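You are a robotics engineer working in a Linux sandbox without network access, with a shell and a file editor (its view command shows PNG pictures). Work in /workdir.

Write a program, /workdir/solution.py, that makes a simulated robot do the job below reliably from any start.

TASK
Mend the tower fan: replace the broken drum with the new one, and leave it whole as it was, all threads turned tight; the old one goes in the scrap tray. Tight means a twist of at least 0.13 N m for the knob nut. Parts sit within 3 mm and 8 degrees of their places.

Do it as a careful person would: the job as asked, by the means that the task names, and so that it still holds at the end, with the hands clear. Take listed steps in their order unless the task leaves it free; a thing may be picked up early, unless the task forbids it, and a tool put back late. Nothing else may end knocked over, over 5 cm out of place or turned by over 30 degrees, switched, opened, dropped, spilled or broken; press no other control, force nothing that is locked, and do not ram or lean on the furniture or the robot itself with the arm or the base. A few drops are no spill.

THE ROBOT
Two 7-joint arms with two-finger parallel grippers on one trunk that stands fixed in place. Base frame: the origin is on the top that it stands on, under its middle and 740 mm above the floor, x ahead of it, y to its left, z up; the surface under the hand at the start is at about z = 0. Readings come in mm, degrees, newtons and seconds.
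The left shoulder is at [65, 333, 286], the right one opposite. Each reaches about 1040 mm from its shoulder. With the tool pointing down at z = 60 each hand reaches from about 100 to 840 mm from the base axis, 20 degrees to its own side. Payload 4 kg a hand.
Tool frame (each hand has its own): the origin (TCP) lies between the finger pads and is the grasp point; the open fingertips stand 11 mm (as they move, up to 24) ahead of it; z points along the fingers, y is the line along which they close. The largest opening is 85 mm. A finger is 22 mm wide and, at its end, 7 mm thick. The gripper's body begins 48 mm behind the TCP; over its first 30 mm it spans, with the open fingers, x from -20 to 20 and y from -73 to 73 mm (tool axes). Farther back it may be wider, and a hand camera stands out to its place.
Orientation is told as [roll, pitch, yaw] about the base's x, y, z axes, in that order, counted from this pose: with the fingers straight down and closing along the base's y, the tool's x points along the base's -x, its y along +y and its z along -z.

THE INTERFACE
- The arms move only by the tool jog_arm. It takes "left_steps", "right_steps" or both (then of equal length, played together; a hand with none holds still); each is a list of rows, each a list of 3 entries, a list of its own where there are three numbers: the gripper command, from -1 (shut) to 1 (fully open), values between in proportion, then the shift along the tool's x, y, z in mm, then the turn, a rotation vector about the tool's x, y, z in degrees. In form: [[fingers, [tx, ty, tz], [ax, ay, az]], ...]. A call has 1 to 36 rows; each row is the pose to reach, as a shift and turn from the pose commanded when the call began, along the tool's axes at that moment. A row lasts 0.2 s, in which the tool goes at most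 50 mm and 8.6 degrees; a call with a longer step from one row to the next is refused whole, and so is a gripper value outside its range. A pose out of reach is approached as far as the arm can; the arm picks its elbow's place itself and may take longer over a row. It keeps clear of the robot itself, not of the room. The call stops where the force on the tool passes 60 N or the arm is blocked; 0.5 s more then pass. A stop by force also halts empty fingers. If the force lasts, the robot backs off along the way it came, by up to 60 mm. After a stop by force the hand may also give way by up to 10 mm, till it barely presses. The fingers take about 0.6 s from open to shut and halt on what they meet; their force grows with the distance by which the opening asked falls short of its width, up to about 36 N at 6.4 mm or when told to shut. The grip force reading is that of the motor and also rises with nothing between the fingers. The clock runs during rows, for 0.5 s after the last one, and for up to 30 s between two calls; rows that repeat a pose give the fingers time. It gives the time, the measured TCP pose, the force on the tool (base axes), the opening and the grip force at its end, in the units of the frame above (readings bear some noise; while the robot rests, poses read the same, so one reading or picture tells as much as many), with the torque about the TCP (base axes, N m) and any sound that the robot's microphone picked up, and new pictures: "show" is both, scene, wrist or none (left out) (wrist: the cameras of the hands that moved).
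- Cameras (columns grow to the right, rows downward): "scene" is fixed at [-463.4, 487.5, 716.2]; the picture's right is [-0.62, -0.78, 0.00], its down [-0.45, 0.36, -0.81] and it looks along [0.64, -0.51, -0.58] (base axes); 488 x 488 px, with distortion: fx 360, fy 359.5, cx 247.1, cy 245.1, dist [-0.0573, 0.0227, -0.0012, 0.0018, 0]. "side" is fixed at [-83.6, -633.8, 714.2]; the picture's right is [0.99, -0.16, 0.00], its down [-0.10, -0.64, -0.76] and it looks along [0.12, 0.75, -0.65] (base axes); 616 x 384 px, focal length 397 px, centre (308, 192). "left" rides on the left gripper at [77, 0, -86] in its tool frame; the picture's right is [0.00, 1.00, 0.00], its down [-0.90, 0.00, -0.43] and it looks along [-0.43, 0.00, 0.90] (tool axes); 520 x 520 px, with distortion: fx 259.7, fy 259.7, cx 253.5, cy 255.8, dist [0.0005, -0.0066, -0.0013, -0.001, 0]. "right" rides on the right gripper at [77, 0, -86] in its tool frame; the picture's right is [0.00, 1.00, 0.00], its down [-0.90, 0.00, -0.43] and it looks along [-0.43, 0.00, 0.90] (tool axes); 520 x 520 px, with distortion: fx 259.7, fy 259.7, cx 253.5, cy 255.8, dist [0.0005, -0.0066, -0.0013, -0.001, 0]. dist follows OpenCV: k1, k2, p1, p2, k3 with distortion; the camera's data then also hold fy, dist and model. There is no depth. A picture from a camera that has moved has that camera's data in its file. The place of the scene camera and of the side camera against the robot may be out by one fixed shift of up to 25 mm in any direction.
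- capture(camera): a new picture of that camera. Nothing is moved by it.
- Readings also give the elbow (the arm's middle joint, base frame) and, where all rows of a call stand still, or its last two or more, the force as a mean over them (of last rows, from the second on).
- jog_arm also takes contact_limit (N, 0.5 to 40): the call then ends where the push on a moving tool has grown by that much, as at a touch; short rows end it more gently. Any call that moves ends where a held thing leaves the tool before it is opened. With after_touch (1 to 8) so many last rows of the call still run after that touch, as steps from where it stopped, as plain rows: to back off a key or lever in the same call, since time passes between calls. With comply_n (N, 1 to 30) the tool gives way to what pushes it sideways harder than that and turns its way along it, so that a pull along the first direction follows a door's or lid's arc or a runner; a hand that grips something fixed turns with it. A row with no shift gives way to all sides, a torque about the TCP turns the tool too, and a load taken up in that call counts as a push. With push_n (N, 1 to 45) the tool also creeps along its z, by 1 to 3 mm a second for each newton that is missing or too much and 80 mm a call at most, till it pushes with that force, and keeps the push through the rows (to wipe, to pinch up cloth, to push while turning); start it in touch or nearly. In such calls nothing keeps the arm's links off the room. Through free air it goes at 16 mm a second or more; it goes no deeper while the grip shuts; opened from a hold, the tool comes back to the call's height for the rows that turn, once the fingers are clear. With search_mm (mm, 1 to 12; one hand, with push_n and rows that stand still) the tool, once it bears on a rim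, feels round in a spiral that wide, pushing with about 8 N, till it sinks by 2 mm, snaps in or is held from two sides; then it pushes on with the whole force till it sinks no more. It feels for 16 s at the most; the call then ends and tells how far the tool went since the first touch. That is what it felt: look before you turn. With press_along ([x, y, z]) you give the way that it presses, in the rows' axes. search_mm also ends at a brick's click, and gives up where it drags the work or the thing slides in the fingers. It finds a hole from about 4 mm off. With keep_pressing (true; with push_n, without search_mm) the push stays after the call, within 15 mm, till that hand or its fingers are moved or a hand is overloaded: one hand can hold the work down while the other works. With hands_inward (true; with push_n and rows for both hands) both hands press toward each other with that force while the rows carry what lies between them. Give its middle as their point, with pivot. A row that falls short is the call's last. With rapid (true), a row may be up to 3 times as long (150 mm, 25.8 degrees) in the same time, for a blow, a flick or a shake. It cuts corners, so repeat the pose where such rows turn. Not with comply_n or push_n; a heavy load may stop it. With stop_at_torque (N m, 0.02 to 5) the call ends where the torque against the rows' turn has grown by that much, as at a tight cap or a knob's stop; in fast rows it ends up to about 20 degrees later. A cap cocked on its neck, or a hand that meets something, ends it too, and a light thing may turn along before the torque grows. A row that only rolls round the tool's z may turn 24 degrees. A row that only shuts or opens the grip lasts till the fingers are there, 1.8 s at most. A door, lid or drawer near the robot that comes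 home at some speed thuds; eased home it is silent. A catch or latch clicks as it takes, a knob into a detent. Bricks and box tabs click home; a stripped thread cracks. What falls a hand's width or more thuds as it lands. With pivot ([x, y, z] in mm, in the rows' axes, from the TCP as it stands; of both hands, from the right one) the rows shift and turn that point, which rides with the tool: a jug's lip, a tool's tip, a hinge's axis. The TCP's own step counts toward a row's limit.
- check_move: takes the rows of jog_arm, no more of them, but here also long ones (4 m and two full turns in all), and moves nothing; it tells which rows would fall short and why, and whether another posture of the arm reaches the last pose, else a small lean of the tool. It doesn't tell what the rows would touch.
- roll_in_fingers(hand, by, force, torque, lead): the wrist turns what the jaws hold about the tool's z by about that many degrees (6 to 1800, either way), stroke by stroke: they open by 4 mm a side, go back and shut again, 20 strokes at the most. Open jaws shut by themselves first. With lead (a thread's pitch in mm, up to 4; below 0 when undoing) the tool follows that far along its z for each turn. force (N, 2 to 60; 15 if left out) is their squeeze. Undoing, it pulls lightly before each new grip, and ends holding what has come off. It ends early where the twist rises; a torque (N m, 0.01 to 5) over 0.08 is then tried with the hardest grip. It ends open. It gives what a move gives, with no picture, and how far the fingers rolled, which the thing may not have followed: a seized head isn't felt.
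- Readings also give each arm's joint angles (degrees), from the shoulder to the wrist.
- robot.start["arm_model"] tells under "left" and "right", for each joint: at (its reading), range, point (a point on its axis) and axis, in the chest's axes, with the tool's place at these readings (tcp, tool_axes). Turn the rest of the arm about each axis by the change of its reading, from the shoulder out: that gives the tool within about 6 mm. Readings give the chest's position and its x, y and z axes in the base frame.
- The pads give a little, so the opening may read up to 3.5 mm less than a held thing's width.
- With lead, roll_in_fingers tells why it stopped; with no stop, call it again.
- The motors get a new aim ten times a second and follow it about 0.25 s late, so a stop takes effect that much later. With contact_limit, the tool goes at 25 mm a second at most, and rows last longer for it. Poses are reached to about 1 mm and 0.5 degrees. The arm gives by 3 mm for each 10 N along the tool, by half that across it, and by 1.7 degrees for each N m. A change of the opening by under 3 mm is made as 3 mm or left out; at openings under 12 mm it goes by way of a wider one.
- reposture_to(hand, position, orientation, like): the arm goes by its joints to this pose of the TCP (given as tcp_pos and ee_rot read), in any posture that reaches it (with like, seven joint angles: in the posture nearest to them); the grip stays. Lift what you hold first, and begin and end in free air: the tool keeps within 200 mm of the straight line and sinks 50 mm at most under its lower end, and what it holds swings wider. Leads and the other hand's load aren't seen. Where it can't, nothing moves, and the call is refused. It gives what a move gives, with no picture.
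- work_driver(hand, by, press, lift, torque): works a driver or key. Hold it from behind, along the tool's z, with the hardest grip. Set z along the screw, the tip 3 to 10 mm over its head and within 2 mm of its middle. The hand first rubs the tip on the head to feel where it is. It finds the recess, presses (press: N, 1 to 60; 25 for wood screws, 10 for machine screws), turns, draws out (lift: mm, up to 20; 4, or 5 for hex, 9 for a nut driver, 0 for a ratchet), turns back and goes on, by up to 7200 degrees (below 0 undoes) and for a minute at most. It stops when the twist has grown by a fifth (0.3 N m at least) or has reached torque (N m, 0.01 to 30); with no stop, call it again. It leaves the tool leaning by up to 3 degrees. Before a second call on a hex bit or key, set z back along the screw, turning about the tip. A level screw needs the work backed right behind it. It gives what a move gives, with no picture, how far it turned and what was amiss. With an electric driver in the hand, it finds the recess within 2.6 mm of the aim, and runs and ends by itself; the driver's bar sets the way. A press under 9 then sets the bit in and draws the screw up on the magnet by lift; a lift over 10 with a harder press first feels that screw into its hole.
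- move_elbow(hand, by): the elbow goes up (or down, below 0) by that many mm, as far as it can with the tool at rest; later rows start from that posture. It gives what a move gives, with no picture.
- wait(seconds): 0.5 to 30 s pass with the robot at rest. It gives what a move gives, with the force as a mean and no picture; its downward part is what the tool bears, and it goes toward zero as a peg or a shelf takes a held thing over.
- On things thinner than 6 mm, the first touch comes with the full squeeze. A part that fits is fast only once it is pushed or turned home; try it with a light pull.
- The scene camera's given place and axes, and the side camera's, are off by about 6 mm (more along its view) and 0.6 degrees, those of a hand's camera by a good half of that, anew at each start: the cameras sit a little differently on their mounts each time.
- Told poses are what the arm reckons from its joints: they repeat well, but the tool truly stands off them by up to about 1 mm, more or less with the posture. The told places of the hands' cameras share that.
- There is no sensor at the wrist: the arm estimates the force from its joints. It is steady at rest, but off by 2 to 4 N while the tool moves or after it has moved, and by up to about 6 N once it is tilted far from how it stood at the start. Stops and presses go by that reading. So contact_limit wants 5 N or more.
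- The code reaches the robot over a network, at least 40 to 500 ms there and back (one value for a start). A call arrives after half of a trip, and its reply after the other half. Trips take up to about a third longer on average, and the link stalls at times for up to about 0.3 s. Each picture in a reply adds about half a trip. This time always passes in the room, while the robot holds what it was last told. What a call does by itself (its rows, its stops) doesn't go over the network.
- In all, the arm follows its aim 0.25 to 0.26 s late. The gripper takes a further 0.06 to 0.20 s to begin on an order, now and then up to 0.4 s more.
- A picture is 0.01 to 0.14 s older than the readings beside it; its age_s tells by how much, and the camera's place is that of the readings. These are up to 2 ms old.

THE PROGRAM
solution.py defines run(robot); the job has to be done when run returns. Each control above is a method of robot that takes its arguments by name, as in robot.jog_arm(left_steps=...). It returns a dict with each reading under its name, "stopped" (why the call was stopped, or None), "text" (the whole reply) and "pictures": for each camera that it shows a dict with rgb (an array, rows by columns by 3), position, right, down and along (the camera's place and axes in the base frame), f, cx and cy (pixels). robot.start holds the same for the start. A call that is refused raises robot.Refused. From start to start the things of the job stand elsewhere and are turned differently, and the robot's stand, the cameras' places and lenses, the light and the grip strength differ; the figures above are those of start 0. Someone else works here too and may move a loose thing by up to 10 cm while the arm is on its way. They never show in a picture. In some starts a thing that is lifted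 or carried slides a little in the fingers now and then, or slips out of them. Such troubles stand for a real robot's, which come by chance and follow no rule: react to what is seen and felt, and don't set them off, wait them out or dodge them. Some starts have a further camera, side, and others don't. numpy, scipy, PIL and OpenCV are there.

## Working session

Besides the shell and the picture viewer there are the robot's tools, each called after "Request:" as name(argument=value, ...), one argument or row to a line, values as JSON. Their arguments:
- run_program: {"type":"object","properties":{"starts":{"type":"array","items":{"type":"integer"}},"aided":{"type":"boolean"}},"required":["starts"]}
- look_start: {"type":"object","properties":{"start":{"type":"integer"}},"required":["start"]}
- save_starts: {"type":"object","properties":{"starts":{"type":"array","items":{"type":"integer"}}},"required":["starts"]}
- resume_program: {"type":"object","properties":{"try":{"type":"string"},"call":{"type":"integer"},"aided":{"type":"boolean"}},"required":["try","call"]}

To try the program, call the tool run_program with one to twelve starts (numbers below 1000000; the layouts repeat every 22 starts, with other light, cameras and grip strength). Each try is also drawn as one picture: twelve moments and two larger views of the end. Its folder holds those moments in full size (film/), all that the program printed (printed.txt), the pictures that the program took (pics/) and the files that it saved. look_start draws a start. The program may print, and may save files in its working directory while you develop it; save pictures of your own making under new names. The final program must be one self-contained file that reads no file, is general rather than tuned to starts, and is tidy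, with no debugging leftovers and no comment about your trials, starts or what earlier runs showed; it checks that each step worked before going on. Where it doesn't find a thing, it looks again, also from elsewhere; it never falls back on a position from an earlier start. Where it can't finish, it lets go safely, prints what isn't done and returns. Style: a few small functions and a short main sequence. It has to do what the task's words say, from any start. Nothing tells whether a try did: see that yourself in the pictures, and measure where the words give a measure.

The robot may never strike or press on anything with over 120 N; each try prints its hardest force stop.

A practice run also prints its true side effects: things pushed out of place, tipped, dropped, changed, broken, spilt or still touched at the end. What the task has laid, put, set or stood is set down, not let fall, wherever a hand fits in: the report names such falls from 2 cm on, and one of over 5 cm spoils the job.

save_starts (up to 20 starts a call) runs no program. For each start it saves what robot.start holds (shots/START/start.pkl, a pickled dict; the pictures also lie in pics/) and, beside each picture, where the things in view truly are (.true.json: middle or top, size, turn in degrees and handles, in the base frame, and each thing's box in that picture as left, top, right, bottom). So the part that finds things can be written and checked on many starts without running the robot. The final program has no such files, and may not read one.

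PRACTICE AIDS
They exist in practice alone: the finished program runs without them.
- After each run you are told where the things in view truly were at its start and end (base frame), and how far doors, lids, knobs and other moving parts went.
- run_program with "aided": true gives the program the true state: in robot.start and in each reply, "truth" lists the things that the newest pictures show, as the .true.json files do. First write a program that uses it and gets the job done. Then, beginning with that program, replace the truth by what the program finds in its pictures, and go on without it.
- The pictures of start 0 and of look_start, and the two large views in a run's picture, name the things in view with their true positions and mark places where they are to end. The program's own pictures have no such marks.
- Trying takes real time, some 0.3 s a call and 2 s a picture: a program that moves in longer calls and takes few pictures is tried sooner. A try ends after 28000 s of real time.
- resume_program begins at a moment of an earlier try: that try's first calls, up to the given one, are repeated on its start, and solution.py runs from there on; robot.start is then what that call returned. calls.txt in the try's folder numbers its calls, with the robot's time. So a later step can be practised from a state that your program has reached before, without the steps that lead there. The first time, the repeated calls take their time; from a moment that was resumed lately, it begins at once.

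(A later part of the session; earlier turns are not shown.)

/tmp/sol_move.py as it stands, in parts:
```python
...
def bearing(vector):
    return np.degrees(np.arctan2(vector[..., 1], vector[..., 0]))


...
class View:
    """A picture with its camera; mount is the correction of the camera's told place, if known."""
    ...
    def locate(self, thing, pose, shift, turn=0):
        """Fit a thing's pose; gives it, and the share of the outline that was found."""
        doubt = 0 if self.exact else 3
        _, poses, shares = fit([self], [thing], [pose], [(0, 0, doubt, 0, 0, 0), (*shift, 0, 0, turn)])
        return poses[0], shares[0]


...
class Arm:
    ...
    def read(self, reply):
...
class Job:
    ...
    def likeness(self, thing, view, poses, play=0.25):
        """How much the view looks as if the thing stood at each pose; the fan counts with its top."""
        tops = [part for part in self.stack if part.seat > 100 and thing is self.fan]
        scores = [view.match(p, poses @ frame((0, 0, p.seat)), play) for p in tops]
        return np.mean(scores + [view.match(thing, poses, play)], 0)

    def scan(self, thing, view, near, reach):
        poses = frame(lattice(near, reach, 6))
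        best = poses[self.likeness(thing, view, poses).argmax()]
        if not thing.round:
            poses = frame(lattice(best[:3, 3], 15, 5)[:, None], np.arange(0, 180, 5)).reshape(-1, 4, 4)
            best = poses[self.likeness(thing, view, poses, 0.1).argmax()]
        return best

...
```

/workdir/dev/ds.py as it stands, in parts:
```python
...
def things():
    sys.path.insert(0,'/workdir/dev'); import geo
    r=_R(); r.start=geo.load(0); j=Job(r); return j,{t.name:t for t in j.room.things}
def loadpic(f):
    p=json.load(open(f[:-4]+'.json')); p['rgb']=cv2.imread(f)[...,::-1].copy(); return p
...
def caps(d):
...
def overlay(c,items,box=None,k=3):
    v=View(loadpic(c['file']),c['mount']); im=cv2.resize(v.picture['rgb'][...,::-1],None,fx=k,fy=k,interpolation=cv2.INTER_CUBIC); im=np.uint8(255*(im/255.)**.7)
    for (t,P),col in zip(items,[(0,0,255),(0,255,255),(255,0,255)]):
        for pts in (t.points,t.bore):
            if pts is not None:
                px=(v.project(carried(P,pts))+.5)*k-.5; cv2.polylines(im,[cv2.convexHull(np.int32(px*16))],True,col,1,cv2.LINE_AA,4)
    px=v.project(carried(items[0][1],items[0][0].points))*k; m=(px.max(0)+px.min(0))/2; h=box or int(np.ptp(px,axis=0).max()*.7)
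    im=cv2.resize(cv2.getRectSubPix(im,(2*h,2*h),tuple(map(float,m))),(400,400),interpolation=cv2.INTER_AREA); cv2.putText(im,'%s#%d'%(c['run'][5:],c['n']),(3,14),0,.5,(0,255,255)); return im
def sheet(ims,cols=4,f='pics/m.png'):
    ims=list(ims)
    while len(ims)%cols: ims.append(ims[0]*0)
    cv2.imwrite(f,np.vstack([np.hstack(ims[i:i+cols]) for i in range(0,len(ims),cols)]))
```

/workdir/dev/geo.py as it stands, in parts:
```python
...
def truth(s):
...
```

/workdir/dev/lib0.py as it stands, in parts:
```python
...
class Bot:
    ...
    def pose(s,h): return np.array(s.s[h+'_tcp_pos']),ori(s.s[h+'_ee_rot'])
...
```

```bash
cd /workdir; cat dev/fake.py; cat dev/wrap.py; cat dev/lg
```

```text
# offline kinematic stand-in for the robot: python3 dev/fake.py [-m] starts...   (uses solution.py = dev build)
import sys,os,time,io,contextlib; sys.path.insert(0,'/workdir/dev'); import geo

SRC=open(os.environ.get('SOL','/workdir/solution.py')).read()
def one(s,events=()):
    d=f'/workdir/fake/{s}'; os.makedirs(d,exist_ok=True); os.chdir(d)
    G={}; exec(compile(SRC,'solution.py','exec'),G); np=G['np']; cv2=G['cv2']; cv2.setNumThreads(1)
    frame,tool,nudge,inv,norm,carried,bearing,wrap,Rot=[G[k] for k in 'frame tool nudge inv norm carried bearing wrap Rotation'.split()]
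    class Refused(Exception): pass
    class F:
        def __init__(f):
            f.Refused=Refused; f.start=geo.load(s%22); T=geo.truth(s%22); f.t=0; f.rng=np.random.default_rng(s); f.n=0
            j=G['Job'](f); f.j=j; f.arms={a.name:a for a in j.room.arms}
            for a in f.arms.values(): a.aim=a.pose.copy(); a.got=None; a.q7=a.joints[6]
            P=lambda n:frame((*T[n]['centre'][:2],0),T[n]['yaw']-90)
            j.fan.pose=P('tower fan foot'); j.new.pose=P('drum'); j.tray.pose=P('scrap tray')@frame(yaw=90)
            f.stack=[j.old,j.sleeve,j.plate,j.knob]
            for p in f.stack: p.pose=j.fan.pose@frame((0,0,p.seat))
            for t in j.room.things: t.lost=False
            f.parts=[j.new,*f.stack]; f.turns=0; f.fan0=j.fan.pose.copy()
            f.boxes=[(frame((*t['centre'][:2],0),t['yaw']),np.array(t['size'])) for n,t in T.items() if 'leaflet' in n or 'carton' in n]
            pts=j.room.bench.cells[np.any([v.shows('green',v.project(j.room.bench.cells))>.8 for v in j.room.first_views],0)&(j.room.bench.room>0)][:,:2]
            f.rect=cv2.minAreaRect(np.float32(pts)); f.rect=(f.rect[0],(f.rect[1][0]-20,f.rect[1][1]-20),f.rect[2]); f.worst={}
            f.cam=inv(f.arms['left'].pose)@G['View'](f.start['pictures']['left']).camera; f.events=list(events)
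        def reply(f,stopped=None):
            r={'stopped':stopped,'text':'','time':f.t}
            for n,a in f.arms.items():
                e=Rot.from_matrix((a.pose@inv(tool((0,0,0),180)))[:3,:3]).as_euler('xyz',degrees=True)
                el,lean,_=a.posture(a.pose)
                r.update({n+'_tcp_pos':a.pose[:3,3].round(1).tolist(),n+'_ee_rot':e.round(1).tolist(),n+'_force':[0,0,0],n+'_wrist_torque':[0,0,.4*(f.turns<=-5)],n+'_width':round(float(a.width),1),n+'_joint angles':[0,lean,0,0,0,0,a.q7],n+'_elbow':el})
            return r
        def note(f,k,v):
            if v<f.worst.get(k,(25,))[0]: f.worst[k]=(round(float(v)),'#%d'%G['_T']['n'])
        def audit(f,a):
            h=a.polar(a.pose)[3]*(-1 if a.name=='left' else 1); a.q7+=wrap(h-a.q7)
            if abs(a.q7)>185: f.note('q7 '+a.name,185-abs(a.q7))
            el,lean,play=a.posture(a.pose); c,r=a.spheres(a.pose,a.width,el); f.note('play',play+20)
            for P,sz in f.boxes:
                l=carried(inv(P),c)-(0,0,sz[2]/2); q=abs(l)-sz/2
                if sz[2]>200: q[:,1]=abs(l[:,1])-sz[1]/2*np.clip(.5-l[:,2]/sz[2],0,1)
                f.note('leaflet' if sz[2]>200 else 'carton',(norm(np.maximum(q,0),axis=1)-r).min())
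            o=f.arms['left' if a.name=='right' else 'right']; f.note('arms',G['gaps'](c,r,*o.spheres(o.pose,o.width,o.posture(o.pose)[0])))
            f.note('edge',min(cv2.pointPolygonTest(cv2.boxPoints(f.rect),(float(x),float(y)),True)-q for (x,y,z),q in zip(c[:-3],r))+50)
            for p in f.parts:
                if p is not a.got and norm(p.pose[:2,3]-a.pose[:2,3])>p.radius*.6+(0 if abs(a.pose[2,2])>.99 else 60) and abs(p.pose[2,2])>.9:
                    l=carried(inv(p.pose),c); f.note('hit',(np.hypot(np.maximum(norm(l[:,:2],axis=1)-p.radius,0),np.maximum(l[:,2]-p.height,0))-r).min()+20)
        def floor(f,p):
            j=f.j
            if norm(p.pose[:2,3]-j.fan.pose[:2,3])<8: return p.seat+(6 if p is j.knob else 5*(p is j.sleeve and abs(bearing((inv(j.fan.pose)@p.pose)[:3,0]))>3.5)) if norm(p.pose[:2,3]-j.fan.pose[:2,3])<2.5 else 148
            return 4 if (abs((inv(j.tray.pose)@p.pose)[:2,3])<(75,60)).all() else 0
        def move_thing(f,p,d,yaw=0):
            M=frame(d)@frame(p.pose[:3,3])@frame(yaw=yaw)@frame(-p.pose[:3,3])
            for q in [p]+(f.stack if p is f.j.fan else []): q.pose=M@q.pose
        def jog_arm(f,show=None,**k):
            for e in f.events[:]:
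                if e(f,k): f.events.remove(e)
            n='left' if 'left_steps' in k else 'right'; a=f.arms[n]; rows=k[n+'_steps']; j=f.j
            if not 1<=len(rows)<=36: raise Refused('count')
            S=[np.eye(4)]+[nudge(np.r_[r[1],r[2]]) for r in rows]
            for i in range(len(rows)):
                D=inv(S[i])@S[i+1]; rv=Rot.from_matrix(D[:3,:3]).as_rotvec(degrees=True); dv=np.subtract(rows[i][2],rows[i-1][2] if i else 0)
                if norm(D[:3,3])>50 or norm(dv)>(24 if norm(D[:3,3])<1.2 and norm(rv[:2])<.3 else 8.6) or abs(rows[i][0])>1: raise Refused('row %d steps %s %s %s'%(i+1,D[:3,3].round(1),rv.round(1),dv.round(1)))
            A=a.aim.copy(); stop=None; f.t+=.7+.2*len(rows)
            for r,s_ in zip(rows,S[1:]):
                before=a.pose; a.pose=A@s_
                if 'push_n' in k: a.pose[2,3]=before[2,3]
                want=(r[0]+1)*42.5
                if a.got and want>a.width+2:
                    p=a.got; a.got=a.held=None
                    if not(p is j.knob and p in f.stack):
                        low=carried(p.pose,p.points)[:,2].min(); f.note('fall',25-(low-f.floor(p))*2); p.pose[2,3]-=low-f.floor(p)
                        if norm(p.pose[:2,3]-j.fan.pose[:2,3])<8: f.stack.append(p)
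                if not a.got:
                    a.width=want
                    for p in sorted(f.parts,key=lambda p:p not in f.stack[-1:]):
                        l=(inv(p.pose)@a.pose)[:3,3]
                        if want<2*p.radius and abs((inv(a.pose)@p.pose@(0,0,np.clip(l[2],0,p.height),1))[[0,1]]).max()<12 and -20<l[2]<p.height+18 and norm(l[:2])<35 and p not in f.stack[:-1]:
                            a.got=a.held=p; a.width=2*p.radius-.5; p.pose=frame(-a.pose[:3,1]*(inv(a.pose)@p.pose@(0,0,np.clip(l[2],0,p.height),1))[1])@p.pose; a.in_hand=inv(a.pose)@p.pose; break
                p=a.got
                if p:
                    dy=wrap(bearing(a.pose[:3,1])-bearing(before[:3,1])); new=a.pose@a.in_hand
                    if p is j.knob and p in f.stack:
                        f.turns=min(f.turns+dy,2200); p.pose=j.fan.pose@frame((0,0,138+min(f.turns/360,6)))
                        if f.turns<-10 and k.get('stop_at_torque'): f.turns=-10; a.pose=before; stop='torque'; break
                        if f.turns>2100 and new[2,3]>148: f.stack.remove(p); p.pose=new
                        elif new[2,3]>148: f.note('fan lifted',148-new[2,3])
                    else:
                        if p in f.stack: f.stack.remove(p)
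                        p.pose=new; under=f.floor(p)-carried(new,p.points)[:,2].min()
                        if 'push_n' in k and p is j.sleeve and under<-2:
                            a.pose=frame((0,0,under))@a.pose; p.pose=a.pose@a.in_hand; stop='torque'; break
                        if under>0:
                            a.pose=frame((0,0,under))@a.pose; p.pose=a.pose@a.in_hand
                            if p is j.knob and f.floor(p)==144: f.stack.append(p); f.turns=2150
                            if k.get('contact_limit') and under>1: stop='contact'; break
                            if under>6: f.note('pressed',-under)
                f.audit(a)
            if 'search_mm' in k and a.got and norm(a.got.pose[:2,3]-j.fan.pose[:2,3])<6:
                a.pose=frame(j.fan.pose[:3,3]+(0,0,a.got.seat+6*(a.got is j.knob))-a.got.pose[:3,3])@a.pose; a.got.pose=a.pose@a.in_hand; f.note('searched',0)
            a.aim=a.pose.copy() if stop else a.pose@frame((0,0,.55*k['push_n'])) if 'push_n' in k else A@S[-1]
            return f.reply(stop)
        def check_move(f,**k):
            n='left' if 'left_steps' in k else 'right'; a=f.arms[n]
            play=a.posture(np.array([a.aim@nudge(np.r_[r[1],r[2]]) for r in k[n+'_steps']]))[2]
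            return {'text':'would fall short' if play.min()<-3 else 'ok','stopped':None}
        def move_elbow(f,**k): return f.reply()
        def wait(f,**k): return f.reply()
        def capture(f,camera):
            p=dict(f.start['pictures'][camera]); j=f.j
            if camera in f.arms:
                C=f.arms[camera].pose@f.cam; p.update(position=C[:3,3],right=C[:3,0],down=C[:3,1],along=C[:3,2],dist=np.zeros(5))
            v=G['View'](p); C=v.camera; H,W=p['rgb'].shape[:2]
            u,w=np.meshgrid((np.arange(W)-p['cx'])/p['f'],(np.arange(H)-p['cy'])/p['f']); ray=np.dstack([u,w,u*0+1])@C[:3,:3].T
            X=C[:2,3]+ray[...,:2]*(C[2,3]/np.maximum(-ray[...,2:],1e-3)); (cx,cy),(a,b),t=f.rect; t=np.radians(t); X=(X-(cx,cy))@np.array([[np.cos(t),-np.sin(t)],[np.sin(t),np.cos(t)]])
            im=np.where((abs(X)<(a/2,b/2)).all(-1)[...,None],(52,96,76),(150,140,130)).astype('u1')
            col={'white':(215,215,210),'red':(200,50,40),'brown':(130,90,40),'blue':(50,110,220),'teal':(45,125,110),'dark':(55,55,58),'x':(170,150,120)}
            items=[(t.pose,t.points,t.colour,t.bore) for t in [j.fan,j.tray,*f.parts]]
            for P,sz in f.boxes: items.append((P,np.array([(x*sz[0]/2,y*sz[1]/2*(1 if z==0 or sz[2]<200 else 0),z*sz[2]) for x in(-1,1) for y in(-1,1) for z in(0,1)]),'x',None))
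            for x,y,r,h in [(0,0,51,45),(-20,0,40,104),(60,330,48,250),(60,-330,48,250)]: items.append((frame((x,y,0)),G['lathe']([(r,0),(r,h)]),'x',None))
            def order(it): W_=carried(it[0],it[1]); return (W_[:,2].max()>60,-round(norm(W_[:,:2].mean(0)-C[:2,3])/40),W_[:,2].max())
            for P,pts,c,bore in sorted(items,key=order):
                for q,cc in((pts,col[c]),(bore,tuple(int(x*.5) for x in col[c]))):
                    if q is None: continue
                    if len(q)==8: q=(q[:,None,None]+(q[None]-q[:,None])[:,:,None]*np.linspace(0,1,12)[:,None]).reshape(-1,3)
                    l=carried(inv(C)@P,q); q=q[(l[:,2]>15)&(abs(l[:,:2]).max(1)<1.6*l[:,2])]
                    if len(q)>2: cv2.fillConvexPoly(im,cv2.convexHull(np.int32(v.project(carried(P,q))*16)),cc,cv2.LINE_8,4)
            p['rgb']=np.clip(im+f.rng.normal(0,2,im.shape),0,255).astype('u1'); cv2.imwrite('%03d.png'%(G['_T']['n']+1),p['rgb'][...,::-1]) if os.environ.get('PICS') else 0
            return {'pictures':{camera:p},'stopped':None,'text':''}
    f=F()
    o=io.StringIO(); t=time.time()
    with contextlib.redirect_stdout(o): G['run'](f)
    j=f.j; ok=f.stack==[j.new,j.sleeve,j.plate,j.knob] and f.turns<=0 and f.floor(j.old)==4 and abs(bearing((inv(j.fan.pose)@j.sleeve.pose)[:3,0]))<6 and not any(a.got for a in f.arms.values())
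    log=open('log.txt').read()
    return '%d %s t%.0f cpu%.0f lifts %d %s %s'%(s,'OK' if ok else 'FAIL',f.t,time.time()-t,log.count('= hold '),f.worst,o.getvalue()[-400:].replace('\n',' | '))
def job(s):
    ev=()
    if os.environ.get('EV'): g={}; exec(open('/workdir/dev/events.py').read(),g); ev=g[os.environ['EV']](s)
    return one(s,ev)
if __name__=='__main__':
    from multiprocessing import Pool
    with Pool(2) as P:
        for r in P.imap(job,list(map(int,sys.argv[1:]))): print(r,flush=True)


# ======== development wrapper (not part of the final program) ========
import time as _time, json as _json, traceback as _tb, pickle as _pk
_LOG=open('log.txt','w'); _T={'t':0,'n':0,'truth':{},'cpu':0}
_NAMES={'fan':'tower fan foot','scrap tray':'scrap tray','broken drum':'broken drum','new drum':'drum','sleeve':'louvre sleeve','top plate':'top plate','knob nut':'knob nut'}
def _log(*a): print('%6.1f #%d'%(_T['t'],_T['n']),*a,file=_LOG,flush=True)
def _r(v,n=1): return np.round(np.asarray(v,float),n).tolist()
def _p(P): return None if P is None else '%s y%.1f t%.1f'%(_r(P[:3,3]),bearing(P[:3,0]),np.degrees(np.arccos(min(1,abs(P[2,2])))))
def _tr(t):
    x=_T['truth'].get(_NAMES[t.name])
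    return '' if not x else 'TRUE %s z%s y%s t%s'%(x['centre'][:2],x['foot_top_z'][0],x['yaw'],x['tilt'])
class _Proxy:
    def __init__(s,r): s._r=r; s.start=r.start; s.Refused=r.Refused; _T['truth'].update({t['name']:t for t in r.start.get('truth',[]) if 'centre' in t})
    def __getattr__(s,n):
        f=getattr(s._r,n)
        def g(**k):
            r=f(**k); _T['n']+=1; _T['t']=r.get('time',_T['t'])
            if n=='capture':
                _T['truth'].update({t['name']:t for t in r.get('truth',[]) if 'centre' in t}); _log('   capture',k['camera'])
                if 'truth' in r: _json.dump(r['truth'],open('truth_%03d.json'%_T['n'],'w'))
            elif n=='check_move':
                if 'short' in r['text']: _log('   CHECK',r['text'][:260])
            else:
                h=k.get('hand') or ('left' if 'left_steps' in k else 'right'); rows=k.get(h+'_steps',[])
                ex=[l for l in r['text'].split('\n') if not l.startswith(('left_','right_','time','chest','left joints','right joints','stopped'))]
                _log('  ',n[:4],h[0],len(rows),{a:b for a,b in k.items() if a[-5:]!='steps' and a not in('show','hand')} or '',(_r(rows[-1][1]),_r(rows[-1][2],0)) if rows else '','->',r[h+'_tcp_pos'],r[h+'_ee_rot'],'F',r[h+'_force'],'Tz',r[h+'_wrist_torque'][2],'w',r[h+'_width'],'q',np.round(r[h+'_joint angles']).astype(int).tolist(),'STOP '+r['stopped'][:110] if r['stopped'] else '',ex or '')
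            return r
        return g
def _wrap(cls,name,after=None):
    f=getattr(cls,name)
    def g(s,*a,**k):
        if not after: _log('>',name,*[getattr(x,'name',getattr(x,'__name__','')) for x in a])
        t=_time.process_time()
        try: r=f(s,*a,**k)
        except Trouble as e: (getattr(e,'seen',0) or _log('! TROUBLE in',name,e)); e.seen=1; raise
        if after: _log('=',name,after(s,a,r),'cpu %.1f'%(_time.process_time()-t))
        return r
    setattr(cls,name,g)
_fit=fit
def fit(views,things,poses,*a,**k):
    r=_fit(views,things,poses,*a,**k); _log('   fit',[(t.name,_p(p),round(float(c),2)) for t,p,c in zip(things,*r[1:])],'' if views[0].exact else 'dz%.1f'%r[0][2,3]); return r
for _n in _STEPS: 
    for _c in(Job,Room):
        if hasattr(_c,_n): _wrap(_c,_n)
_wrap(Job,'sight',lambda s,a,r:'%s %s %s %s'%(a[0].name,bool(r),_p(a[0].pose),_tr(a[0])))
_wrap(Job,'holds',lambda s,a,r:'%s undone %.0f'%(r,s.undone))
_wrap(Job,'comes_off',lambda s,a,r:'%s undone %.0f'%(r,s.undone))
_wrap(Job,'lower',lambda s,a,r:'%s %.1f'%(a[0].held.name,r))
for _m in('hold','watch_slide'): _wrap(Job,_m,lambda s,a,r:'%s %s inhand %s %s'%(a[0].held.name,_p(a[0].pose@a[0].in_hand),_p(a[0].in_hand),_tr(a[0].held)))
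_wrap(Job,'plan',lambda s,a,r:'%s cost %.1f %s %s'%(a[0].name,r[0],r[1] and r[1].name,_p(r[2])))
_wrap(Job,'choose_worker',lambda s,a,r:'%s %s'%(s.worker.name,_r(s.stroke)))
_wrap(Job,'calibrate',lambda s,a,r:'%s %s %s %s'%(_r(s.worker.mount[:3,3]),_r(Rotation.from_matrix(s.worker.mount[:3,:3]).as_rotvec(degrees=True),2),_p(s.fan.pose),_tr(s.fan)))
_wrap(Room,'route',lambda s,a,r:'%s %d rows to %s cost %s z %s'%(a[0].name,len(r),_r(a[0].polar(a[1]),0),_r(s.cost(a[0],r[::-3][::-1],a[0].width,en_route=True)),np.round(r[::-3,2,3][::-1]).astype(int).tolist()))
_run=run
def run(robot):
    t=_time.time()
    try: _run(_Proxy(robot))
    except Exception: _log(_tb.format_exc()); print(_tb.format_exc()[-300:])
    _log('END real %.0f cpu %.0f'%(_time.time()-t,_time.process_time()))
#!/bin/bash
# lg RUN START [n] : compact tail of log
f=/workdir/runs/$1_start$2/log.txt
sed -e 's/ q \[[^]]*\]//' -e 's/\.0\([],]\)/\1/g' -e 's/, /,/g' -e 's/ cpu [0-9.]*//' -e 's/  */ /g' -e 's/; the commanded pose is now.*//' $f | grep -v "capture" | if [ -n "$4" ]; then awk -v a=$3 -v b=$4 '{n=substr($2,2)+0; if(n>=a&&n<=b)print}'; else tail -${3:-20}; fi | cut -c1-${W:-210}
```

```bash
sleep 570; cat /tmp/move.txt | cut -c1-260
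```

```text
22 OK t439 cpu44 lifts 9 {'play': (12, '#0'), 'fall': (25, '#84'), 'hit': (10, '#204')} MOVED plate [ -9. 189.] | Trouble: the top plate isn't between the fingers | Trouble: the top plate isn't where it was | 
23 OK t455 cpu50 lifts 10 {'play': (20, '#0'), 'fall': (25, '#250')} MOVED knob [98. 52.] | Trouble: the knob nut isn't between the fingers | Trouble: the knob nut isn't where it was | 
24 OK t756 cpu42 lifts 9 {'fall': (25, '#343')} MOVED fan [ 32. 203.] | Trouble: the knob nut isn't between the fingers | Trouble: the fan isn't where it was | 
25 OK t457 cpu39 lifts 9 {'leaflet': (-3, '#160'), 'fall': (25, '#166'), 'hit': (7, '#173')} MOVED new [  70. -118.] | Trouble: the new drum isn't between the fingers | Trouble: the new drum isn't where it was | 
26 OK t448 cpu38 lifts 9 {'fall': (25, '#162')} MOVED sleeve [ 46. -96.] | Trouble: the sleeve isn't between the fingers | Trouble: the sleeve isn't where it was | 
27 OK t467 cpu41 lifts 9 {'fall': (25, '#126'), 'hit': (10, '#216'), 'play': (23, '#231')} MOVED plate [281. -81.] | Trouble: the top plate isn't between the fingers | Trouble: the top plate isn't where it was | 
28 OK t445 cpu37 lifts 8 {'edge': (-39, '#0'), 'play': (15, '#2')} MOVED knob [ 255. -225.] | Trouble: the knob nut isn't between the fingers | Trouble: the knob nut isn't where it was | 
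29 FAIL t186 cpu46 lifts 0 {} not to be found | Trouble: the scrap tray is not to be found | Trouble: the scrap tray is not to be found | Trouble: the scrap tray is not to be found | Not done: find the fan, the new drum and the tray, take off the knob nut, tak
30 OK t549 cpu32 lifts 8 {'edge': (21, '#15')} MOVED new [189. 225.] | Trouble: the new drum isn't between the fingers | Trouble: the new drum isn't where it was | 
31 OK t402 cpu29 lifts 8 {'hit': (7, '#162'), 'fall': (25, '#206')} MOVED sleeve [ 260. -100.] | Trouble: the sleeve isn't between the fingers | Trouble: the sleeve isn't where it was | 
32 OK t461 cpu39 lifts 10 {} MOVED plate [  89. -113.] | Trouble: the top plate isn't between the fingers | Trouble: the top plate isn't where it was | 
33 OK t480 cpu37 lifts 10 {'leaflet': (8, '#158')} MOVED knob [ -95. -149.] | Trouble: the knob nut isn't between the fingers | Trouble: the knob nut isn't where it was | 
34 OK t468 cpu37 lifts 9 {'play': (23, '#175')} MOVED fan [206. 309.] | Trouble: the knob nut isn't between the fingers | Trouble: the fan isn't where it was | 
35 OK t444 cpu40 lifts 9 {'fall': (25, '#215'), 'hit': (17, '#172')} MOVED new [ 152. -255.] | Trouble: the new drum isn't between the fingers | Trouble: the new drum isn't where it was | 
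36 OK t445 cpu35 lifts 9 {'edge': (-29, '#6'), 'fall': (25, '#166')} MOVED sleeve [327.   9.] | Trouble: the sleeve isn't between the fingers | Trouble: the sleeve isn't where it was | 
37 OK t431 cpu34 lifts 9 {'play': (20, '#0'), 'hit': (19, '#204'), 'leaflet': (15, '#217')} MOVED plate [275. 260.] | Trouble: the top plate isn't between the fingers | Trouble: the top plate isn't where it was | 
38 OK t440 cpu35 lifts 9 {'play': (21, '#0')} MOVED knob [271.   5.] | Trouble: the knob nut isn't between the fingers | Trouble: the knob nut isn't where it was | 
39 OK t442 cpu41 lifts 9 {'play': (11, '#0'), 'edge': (24, '#153')} MOVED fan [154.  70.] | Trouble: the knob nut isn't between the fingers | Trouble: the fan isn't where it was | 
40 OK t510 cpu36 lifts 9 {} MOVED new [ 227. -147.] | Trouble: the new drum isn't between the fingers | Trouble: the new drum isn't where it was | 
41 OK t413 cpu32 lifts 8 {'fall': (25, '#208')} MOVED sleeve [ 407. -124.] | Trouble: the sleeve isn't between the fingers | Trouble: the sleeve isn't where it was | 
42 OK t579 cpu39 lifts 9 {'hit': (17, '#280')} MOVED plate [276. 236.] | Trouble: the top plate isn't between the fingers | Trouble: the top plate isn't where it was | 
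43 OK t533 cpu41 lifts 9 {'fall': (25, '#208'), 'hit': (12, '#277')} MOVED knob [  1. 114.] | Trouble: the knob nut isn't between the fingers | Trouble: the knob nut isn't where it was | 
44 OK t439 cpu42 lifts 9 {'play': (12, '#0'), 'fall': (25, '#84'), 'hit': (19, '#165')} MOVED new [152. 271.] | Trouble: the new drum isn't between the fingers | Trouble: the new drum isn't where it was | 
45 OK t437 cpu45 lifts 9 {'play': (20, '#0'), 'fall': (25, '#232')} MOVED sleeve [-15. 118.] | Trouble: the sleeve isn't between the fingers | Trouble: the sleeve isn't where it was | 
46 OK t442 cpu44 lifts 9 {'hit': (10, '#206'), 'fall': (25, '#231')} MOVED plate [238.   0.] | Trouble: the top plate isn't between the fingers | Trouble: the top plate isn't where it was | 
47 OK t479 cpu61 lifts 10 {'leaflet': (-3, '#160'), 'fall': (25, '#166'), 'play': (24, '#250')} MOVED knob [ 220. -410.] | Trouble: the knob nut isn't between the fingers | Trouble: the knob nut isn't where it was | 
48 OK t431 cpu54 lifts 9 {} MOVED fan [ 157. -145.] | Trouble: the knob nut isn't between the fingers | Trouble: the fan isn't where it was | 
49 OK t465 cpu57 lifts 9 {'fall': (25, '#202')} MOVED new [152.  87.] | Trouble: the new drum isn't between the fingers | Trouble: the new drum isn't where it was | 
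50 OK t446 cpu55 lifts 8 {'edge': (-39, '#0'), 'play': (15, '#2'), 'hit': (24, '#181')} MOVED sleeve [ 321. -187.] | Trouble: the sleeve isn't between the fingers | Trouble: the sleeve isn't where it was | 
51 FAIL t186 cpu61 lifts 0 {} not to be found | Trouble: the scrap tray is not to be found | Trouble: the scrap tray is not to be found | Trouble: the scrap tray is not to be found | Not done: find the fan, the new drum and the tray, take off the knob nut, tak
52 OK t551 cpu47 lifts 8 {'play': (24, '#292')} MOVED knob [145.   1.] | Trouble: the knob nut isn't between the fingers | Trouble: the knob nut isn't where it was | 
```

```bash
cd /workdir; grep -v capture fake/29/log.txt | grep -E "fit|sight|find|TROUBLE" | head -14 | cut -c1-200; python3 - <<'E'
import sys; sys.path.insert(0,'dev'); import geo
for n,t in geo.truth(7).items(): print(n,t['centre'],t['size'],t['yaw'])
E
```

```text
   0.0 #0 > find scrap tray 
   2.1 #3    fit [('scrap tray', '[154.7, -622.4, 0.0] y-1.1 t0.0', 0.41)] dz0.2
   2.1 #3 = sight scrap tray False None  cpu 0.1
   3.6 #6    fit [('scrap tray', '[178.0, -153.0, 0.0] y0.0 t0.0', 0.0)] dz0.0
   3.6 #6 = sight scrap tray False None  cpu 0.0
   5.3 #9    fit [('scrap tray', '[418.0, -225.0, 0.0] y0.0 t0.0', 0.0)] dz0.0
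   5.3 #9 = sight scrap tray False None  cpu 0.0
   7.8 #12    fit [('scrap tray', '[322.0, 51.0, 0.0] y0.0 t0.0', 0.0)] dz0.0
   7.8 #12 = sight scrap tray False None  cpu 0.0
  10.5 #15    fit [('scrap tray', '[106.0, -393.0, 0.0] y0.0 t0.0', 0.0)] dz0.0
  10.5 #15 = sight scrap tray False None  cpu 0.0
  13.0 #18    fit [('scrap tray', '[34.0, 51.0, 0.0] y0.0 t0.0', 0.0)] dz0.0
  13.0 #18 = sight scrap tray False None  cpu 0.0
  15.3 #21    fit [('scrap tray', '[-86.0, -237.0, 0.0] y0.0 t0.0', 0.0)] dz0.0
tower fan foot [119.0, -187.0, 74.0] [96.0, 96.0, 148.0] -62.0
drum [215.0, -336.0, 45.0] [42.0, 42.0, 90.0] 79.0
louvre sleeve [119.0, -187.0, 75.0] [58.0, 58.0, 106.0] -62.0
top plate [119.0, -187.0, 131.0] [58.0, 58.0, 14.0] -62.0
knob nut [119.0, -187.0, 147.0] [32.0, 32.0, 17.0] -62.0
scrap tray [169.0, -607.0, 4.0] [150, 120, 28] -91.0
tower fan leaflet [450.0, -351.0, 133.0] [420.0, 193.0, 265.0] -84.0
blower drum carton [500.0, -720.0, 55.0] [200.0, 150.0, 110.0] -88.0
```

```bash
cd /workdir; cat dev/t7.py | head -40; cat dev/ds.py | head -60; ls runs | tail -14
```

```text
exec(open('/workdir/dev/ds.py').read())
j,T=things(); ims=[]
for s,n in ((27,393),(27,206),(26,179),(40,474),(31,135),(27,None)):
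    C=caps('runs/018_start%d'%s)
    if n is None:
        print([(c['n'],c['cam'],c['sights']) for c in C[:14]]); continue
    c=[c for c in C if c['n']==n][0]; t=c['truth']['scrap tray']; print(t['size'],t['centre'],t['yaw'])
    ims.append(overlay(c,[(T['scrap tray'],frame((*t['centre'][:2],0),t['yaw']))]))
sheet(ims,3)
# dataset of captures from aided dev runs
import sys,re,ast,json,glob,os,pickle
exec(open('/workdir/dev/sol.py').read()); np.set_printoptions(precision=2,suppress=True,linewidth=200)
NAMES={'fan':'tower fan foot','scrap tray':'scrap tray','broken drum':'broken drum','new drum':'drum','sleeve':'louvre sleeve','top plate':'top plate','knob nut':'knob nut'}
class _R: pass
def things():
    sys.path.insert(0,'/workdir/dev'); import geo
    r=_R(); r.start=geo.load(0); j=Job(r); return j,{t.name:t for t in j.room.things}
def loadpic(f):
    p=json.load(open(f[:-4]+'.json')); p['rgb']=cv2.imread(f)[...,::-1].copy(); return p
def vec(s): return np.array(ast.literal_eval(s[s.index('['):s.index(']')+1]))
def caps(d):
    pics=[f for f in sorted(glob.glob(d+'/pics/*.png'),key=lambda f:int(os.path.basename(f).split('_')[0])) if not os.path.basename(f).startswith('000')]
    out=[]; pose={}; mount={'left':None,'right':None}; w=None; cal={}
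    for l in open(d+'/log.txt'):
        m=re.search(r' (jog_|move|wait) ([lr]) .*?-> (\[.*?\]) (\[.*?\])',l)
        if m: pose[m[2]]=nudge(np.r_[vec(m[3]),Rotation.from_euler('xyz',vec(m[4]),degrees=True).as_rotvec(degrees=True)])@tool((0,0,0),180)
        if '= choose_worker' in l: w=l.split('choose_worker ')[1].split()[0]
        if '= calibrate' in l:
            a=re.findall(r'\[.*?\]',l); mount[w]=nudge(np.r_[vec(a[0]),vec(a[1])]); cal[w]=True
        if '   capture' in l:
            cam=l.split()[-1]; n=int(l.split()[1][1:]); tf=d+'/truth_%03d.json'%n
            out.append(dict(run=d,n=n,cam=cam,file=pics[len(out)],pose=pose.get(cam[0]),mount=mount.get(cam),cal=cam in cal,truth={t['name']:t for t in json.load(open(tf))} if os.path.exists(tf) else {},held=None,sights=[]))
        if '= measure_in_hand' in l:
            out[-1]['held']=l.split('measure_in_hand ')[1].split(' [')[0]; out[-1]['est']=vec(l[l.index('inhand'):])
        if '= sight' in l: out[-1]['sights'].append(re.search(r'sight (.*) (True|False)',l).groups())
    return out
def tpose(c,name):
    t=c['truth'].get(NAMES[name])
    return t and 'centre' in t and frame((*t['centre'][:2],t['foot_top_z'][0]),t['yaw']-90)
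def overlay(c,items,box=None,k=3):
    v=View(loadpic(c['file']),c['mount']); im=cv2.resize(v.picture['rgb'][...,::-1],None,fx=k,fy=k,interpolation=cv2.INTER_CUBIC); im=np.uint8(255*(im/255.)**.7)
    for (t,P),col in zip(items,[(0,0,255),(0,255,255),(255,0,255)]):
        for pts in (t.points,t.bore):
            if pts is not None:
                px=(v.project(carried(P,pts))+.5)*k-.5; cv2.polylines(im,[cv2.convexHull(np.int32(px*16))],True,col,1,cv2.LINE_AA,4)
    px=v.project(carried(items[0][1],items[0][0].points))*k; m=(px.max(0)+px.min(0))/2; h=box or int(np.ptp(px,axis=0).max()*.7)
    im=cv2.resize(cv2.getRectSubPix(im,(2*h,2*h),tuple(map(float,m))),(400,400),interpolation=cv2.INTER_AREA); cv2.putText(im,'%s#%d'%(c['run'][5:],c['n']),(3,14),0,.5,(0,255,255)); return im
def sheet(ims,cols=4,f='pics/m.png'):
    ims=list(ims)
    while len(ims)%cols: ims.append(ims[0]*0)
    cv2.imwrite(f,np.vstack([np.hstack(ims[i:i+cols]) for i in range(0,len(ims),cols)]))
017_start7
017_start8
018_start23
018_start24
018_start26
018_start27
018_start29
018_start31
018_start32
018_start34
018_start35
018_start36
018_start40
018_start43
```

```bash
cd /workdir; cat > dev/t10.py <<'E'
exec(open('/workdir/dev/ds.py').read())
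j,T=things(); ims=[]
C=caps('runs/018_start29'); t=T['scrap tray']
for c in C:
    if any(s[0]=='scrap tray' for s in c['sights']):
        v=View(loadpic(c['file']),c['mount']); t.pose=None; t.lost=True
        st=j.scan(t,v,np.array([150.,-600,0]),140); pose,share=v.locate(t,st,(8,8,0),6)
        print(c['n'],st[:3,3],bearing(st[:3,0]),pose[:3,3],bearing(pose[:3,0]),share,j.likeness(t,v,pose[None]))
        ims.append(overlay(c,[(t,pose),(t,st)]))
sheet(ims,3)
E
python3 dev/t10.py; tail -14 /tmp/move.txt | cut -c1-200
```

```text
3 [ 178. -620.    0.] 5.0 [ 177.12 -618.46    0.  ] -1.2615844660092184 0.45 [0.47]
229 [ 178. -620.    0.] 5.0 [ 178.68 -619.6     0.  ] -1.1448486377806146 0.4083333333333333 [0.56]
433 [ 162. -615.    0.] 90.0 [ 166.01 -613.26    0.  ] 88.71831780435123 0.7416666666666667 [0.94]
40 OK t510 cpu36 lifts 9 {} MOVED new [ 227. -147.] | Trouble: the new drum isn't between the fingers | Trouble: the new drum isn't where it was | 
41 OK t413 cpu32 lifts 8 {'fall': (25, '#208')} MOVED sleeve [ 407. -124.] | Trouble: the sleeve isn't between the fingers | Trouble: the sleeve isn't where it was | 
42 OK t579 cpu39 lifts 9 {'hit': (17, '#280')} MOVED plate [276. 236.] | Trouble: the top plate isn't between the fingers | Trouble: the top plate isn't where it was | 
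43 OK t533 cpu41 lifts 9 {'fall': (25, '#208'), 'hit': (12, '#277')} MOVED knob [  1. 114.] | Trouble: the knob nut isn't between the fingers | Trouble: the knob nut isn't where it was | 
44 OK t439 cpu42 lifts 9 {'play': (12, '#0'), 'fall': (25, '#84'), 'hit': (19, '#165')} MOVED new [152. 271.] | Trouble: the new drum isn't between the fingers | Trouble: the new drum isn't where it w
45 OK t437 cpu45 lifts 9 {'play': (20, '#0'), 'fall': (25, '#232')} MOVED sleeve [-15. 118.] | Trouble: the sleeve isn't between the fingers | Trouble: the sleeve isn't where it was | 
46 OK t442 cpu44 lifts 9 {'hit': (10, '#206'), 'fall': (25, '#231')} MOVED plate [238.   0.] | Trouble: the top plate isn't between the fingers | Trouble: the top plate isn't where it was | 
47 OK t479 cpu61 lifts 10 {'leaflet': (-3, '#160'), 'fall': (25, '#166'), 'play': (24, '#250')} MOVED knob [ 220. -410.] | Trouble: the knob nut isn't between the fingers | Trouble: the knob nut isn't
48 OK t431 cpu54 lifts 9 {} MOVED fan [ 157. -145.] | Trouble: the knob nut isn't between the fingers | Trouble: the fan isn't where it was | 
49 OK t465 cpu57 lifts 9 {'fall': (25, '#202')} MOVED new [152.  87.] | Trouble: the new drum isn't between the fingers | Trouble: the new drum isn't where it was | 
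50 OK t446 cpu55 lifts 8 {'edge': (-39, '#0'), 'play': (15, '#2'), 'hit': (24, '#181')} MOVED sleeve [ 321. -187.] | Trouble: the sleeve isn't between the fingers | Trouble: the sleeve isn't where it 
51 FAIL t186 cpu61 lifts 0 {} not to be found | Trouble: the scrap tray is not to be found | Trouble: the scrap tray is not to be found | Trouble: the scrap tray is not to be found | Not done: find th
52 OK t551 cpu47 lifts 8 {'play': (24, '#292')} MOVED knob [145.   1.] | Trouble: the knob nut isn't between the fingers | Trouble: the knob nut isn't where it was | 
53 OK t404 cpu44 lifts 8 {} MOVED fan [228.  61.] | Trouble: the knob nut isn't between the fingers | Trouble: the fan isn't where it was | 
```

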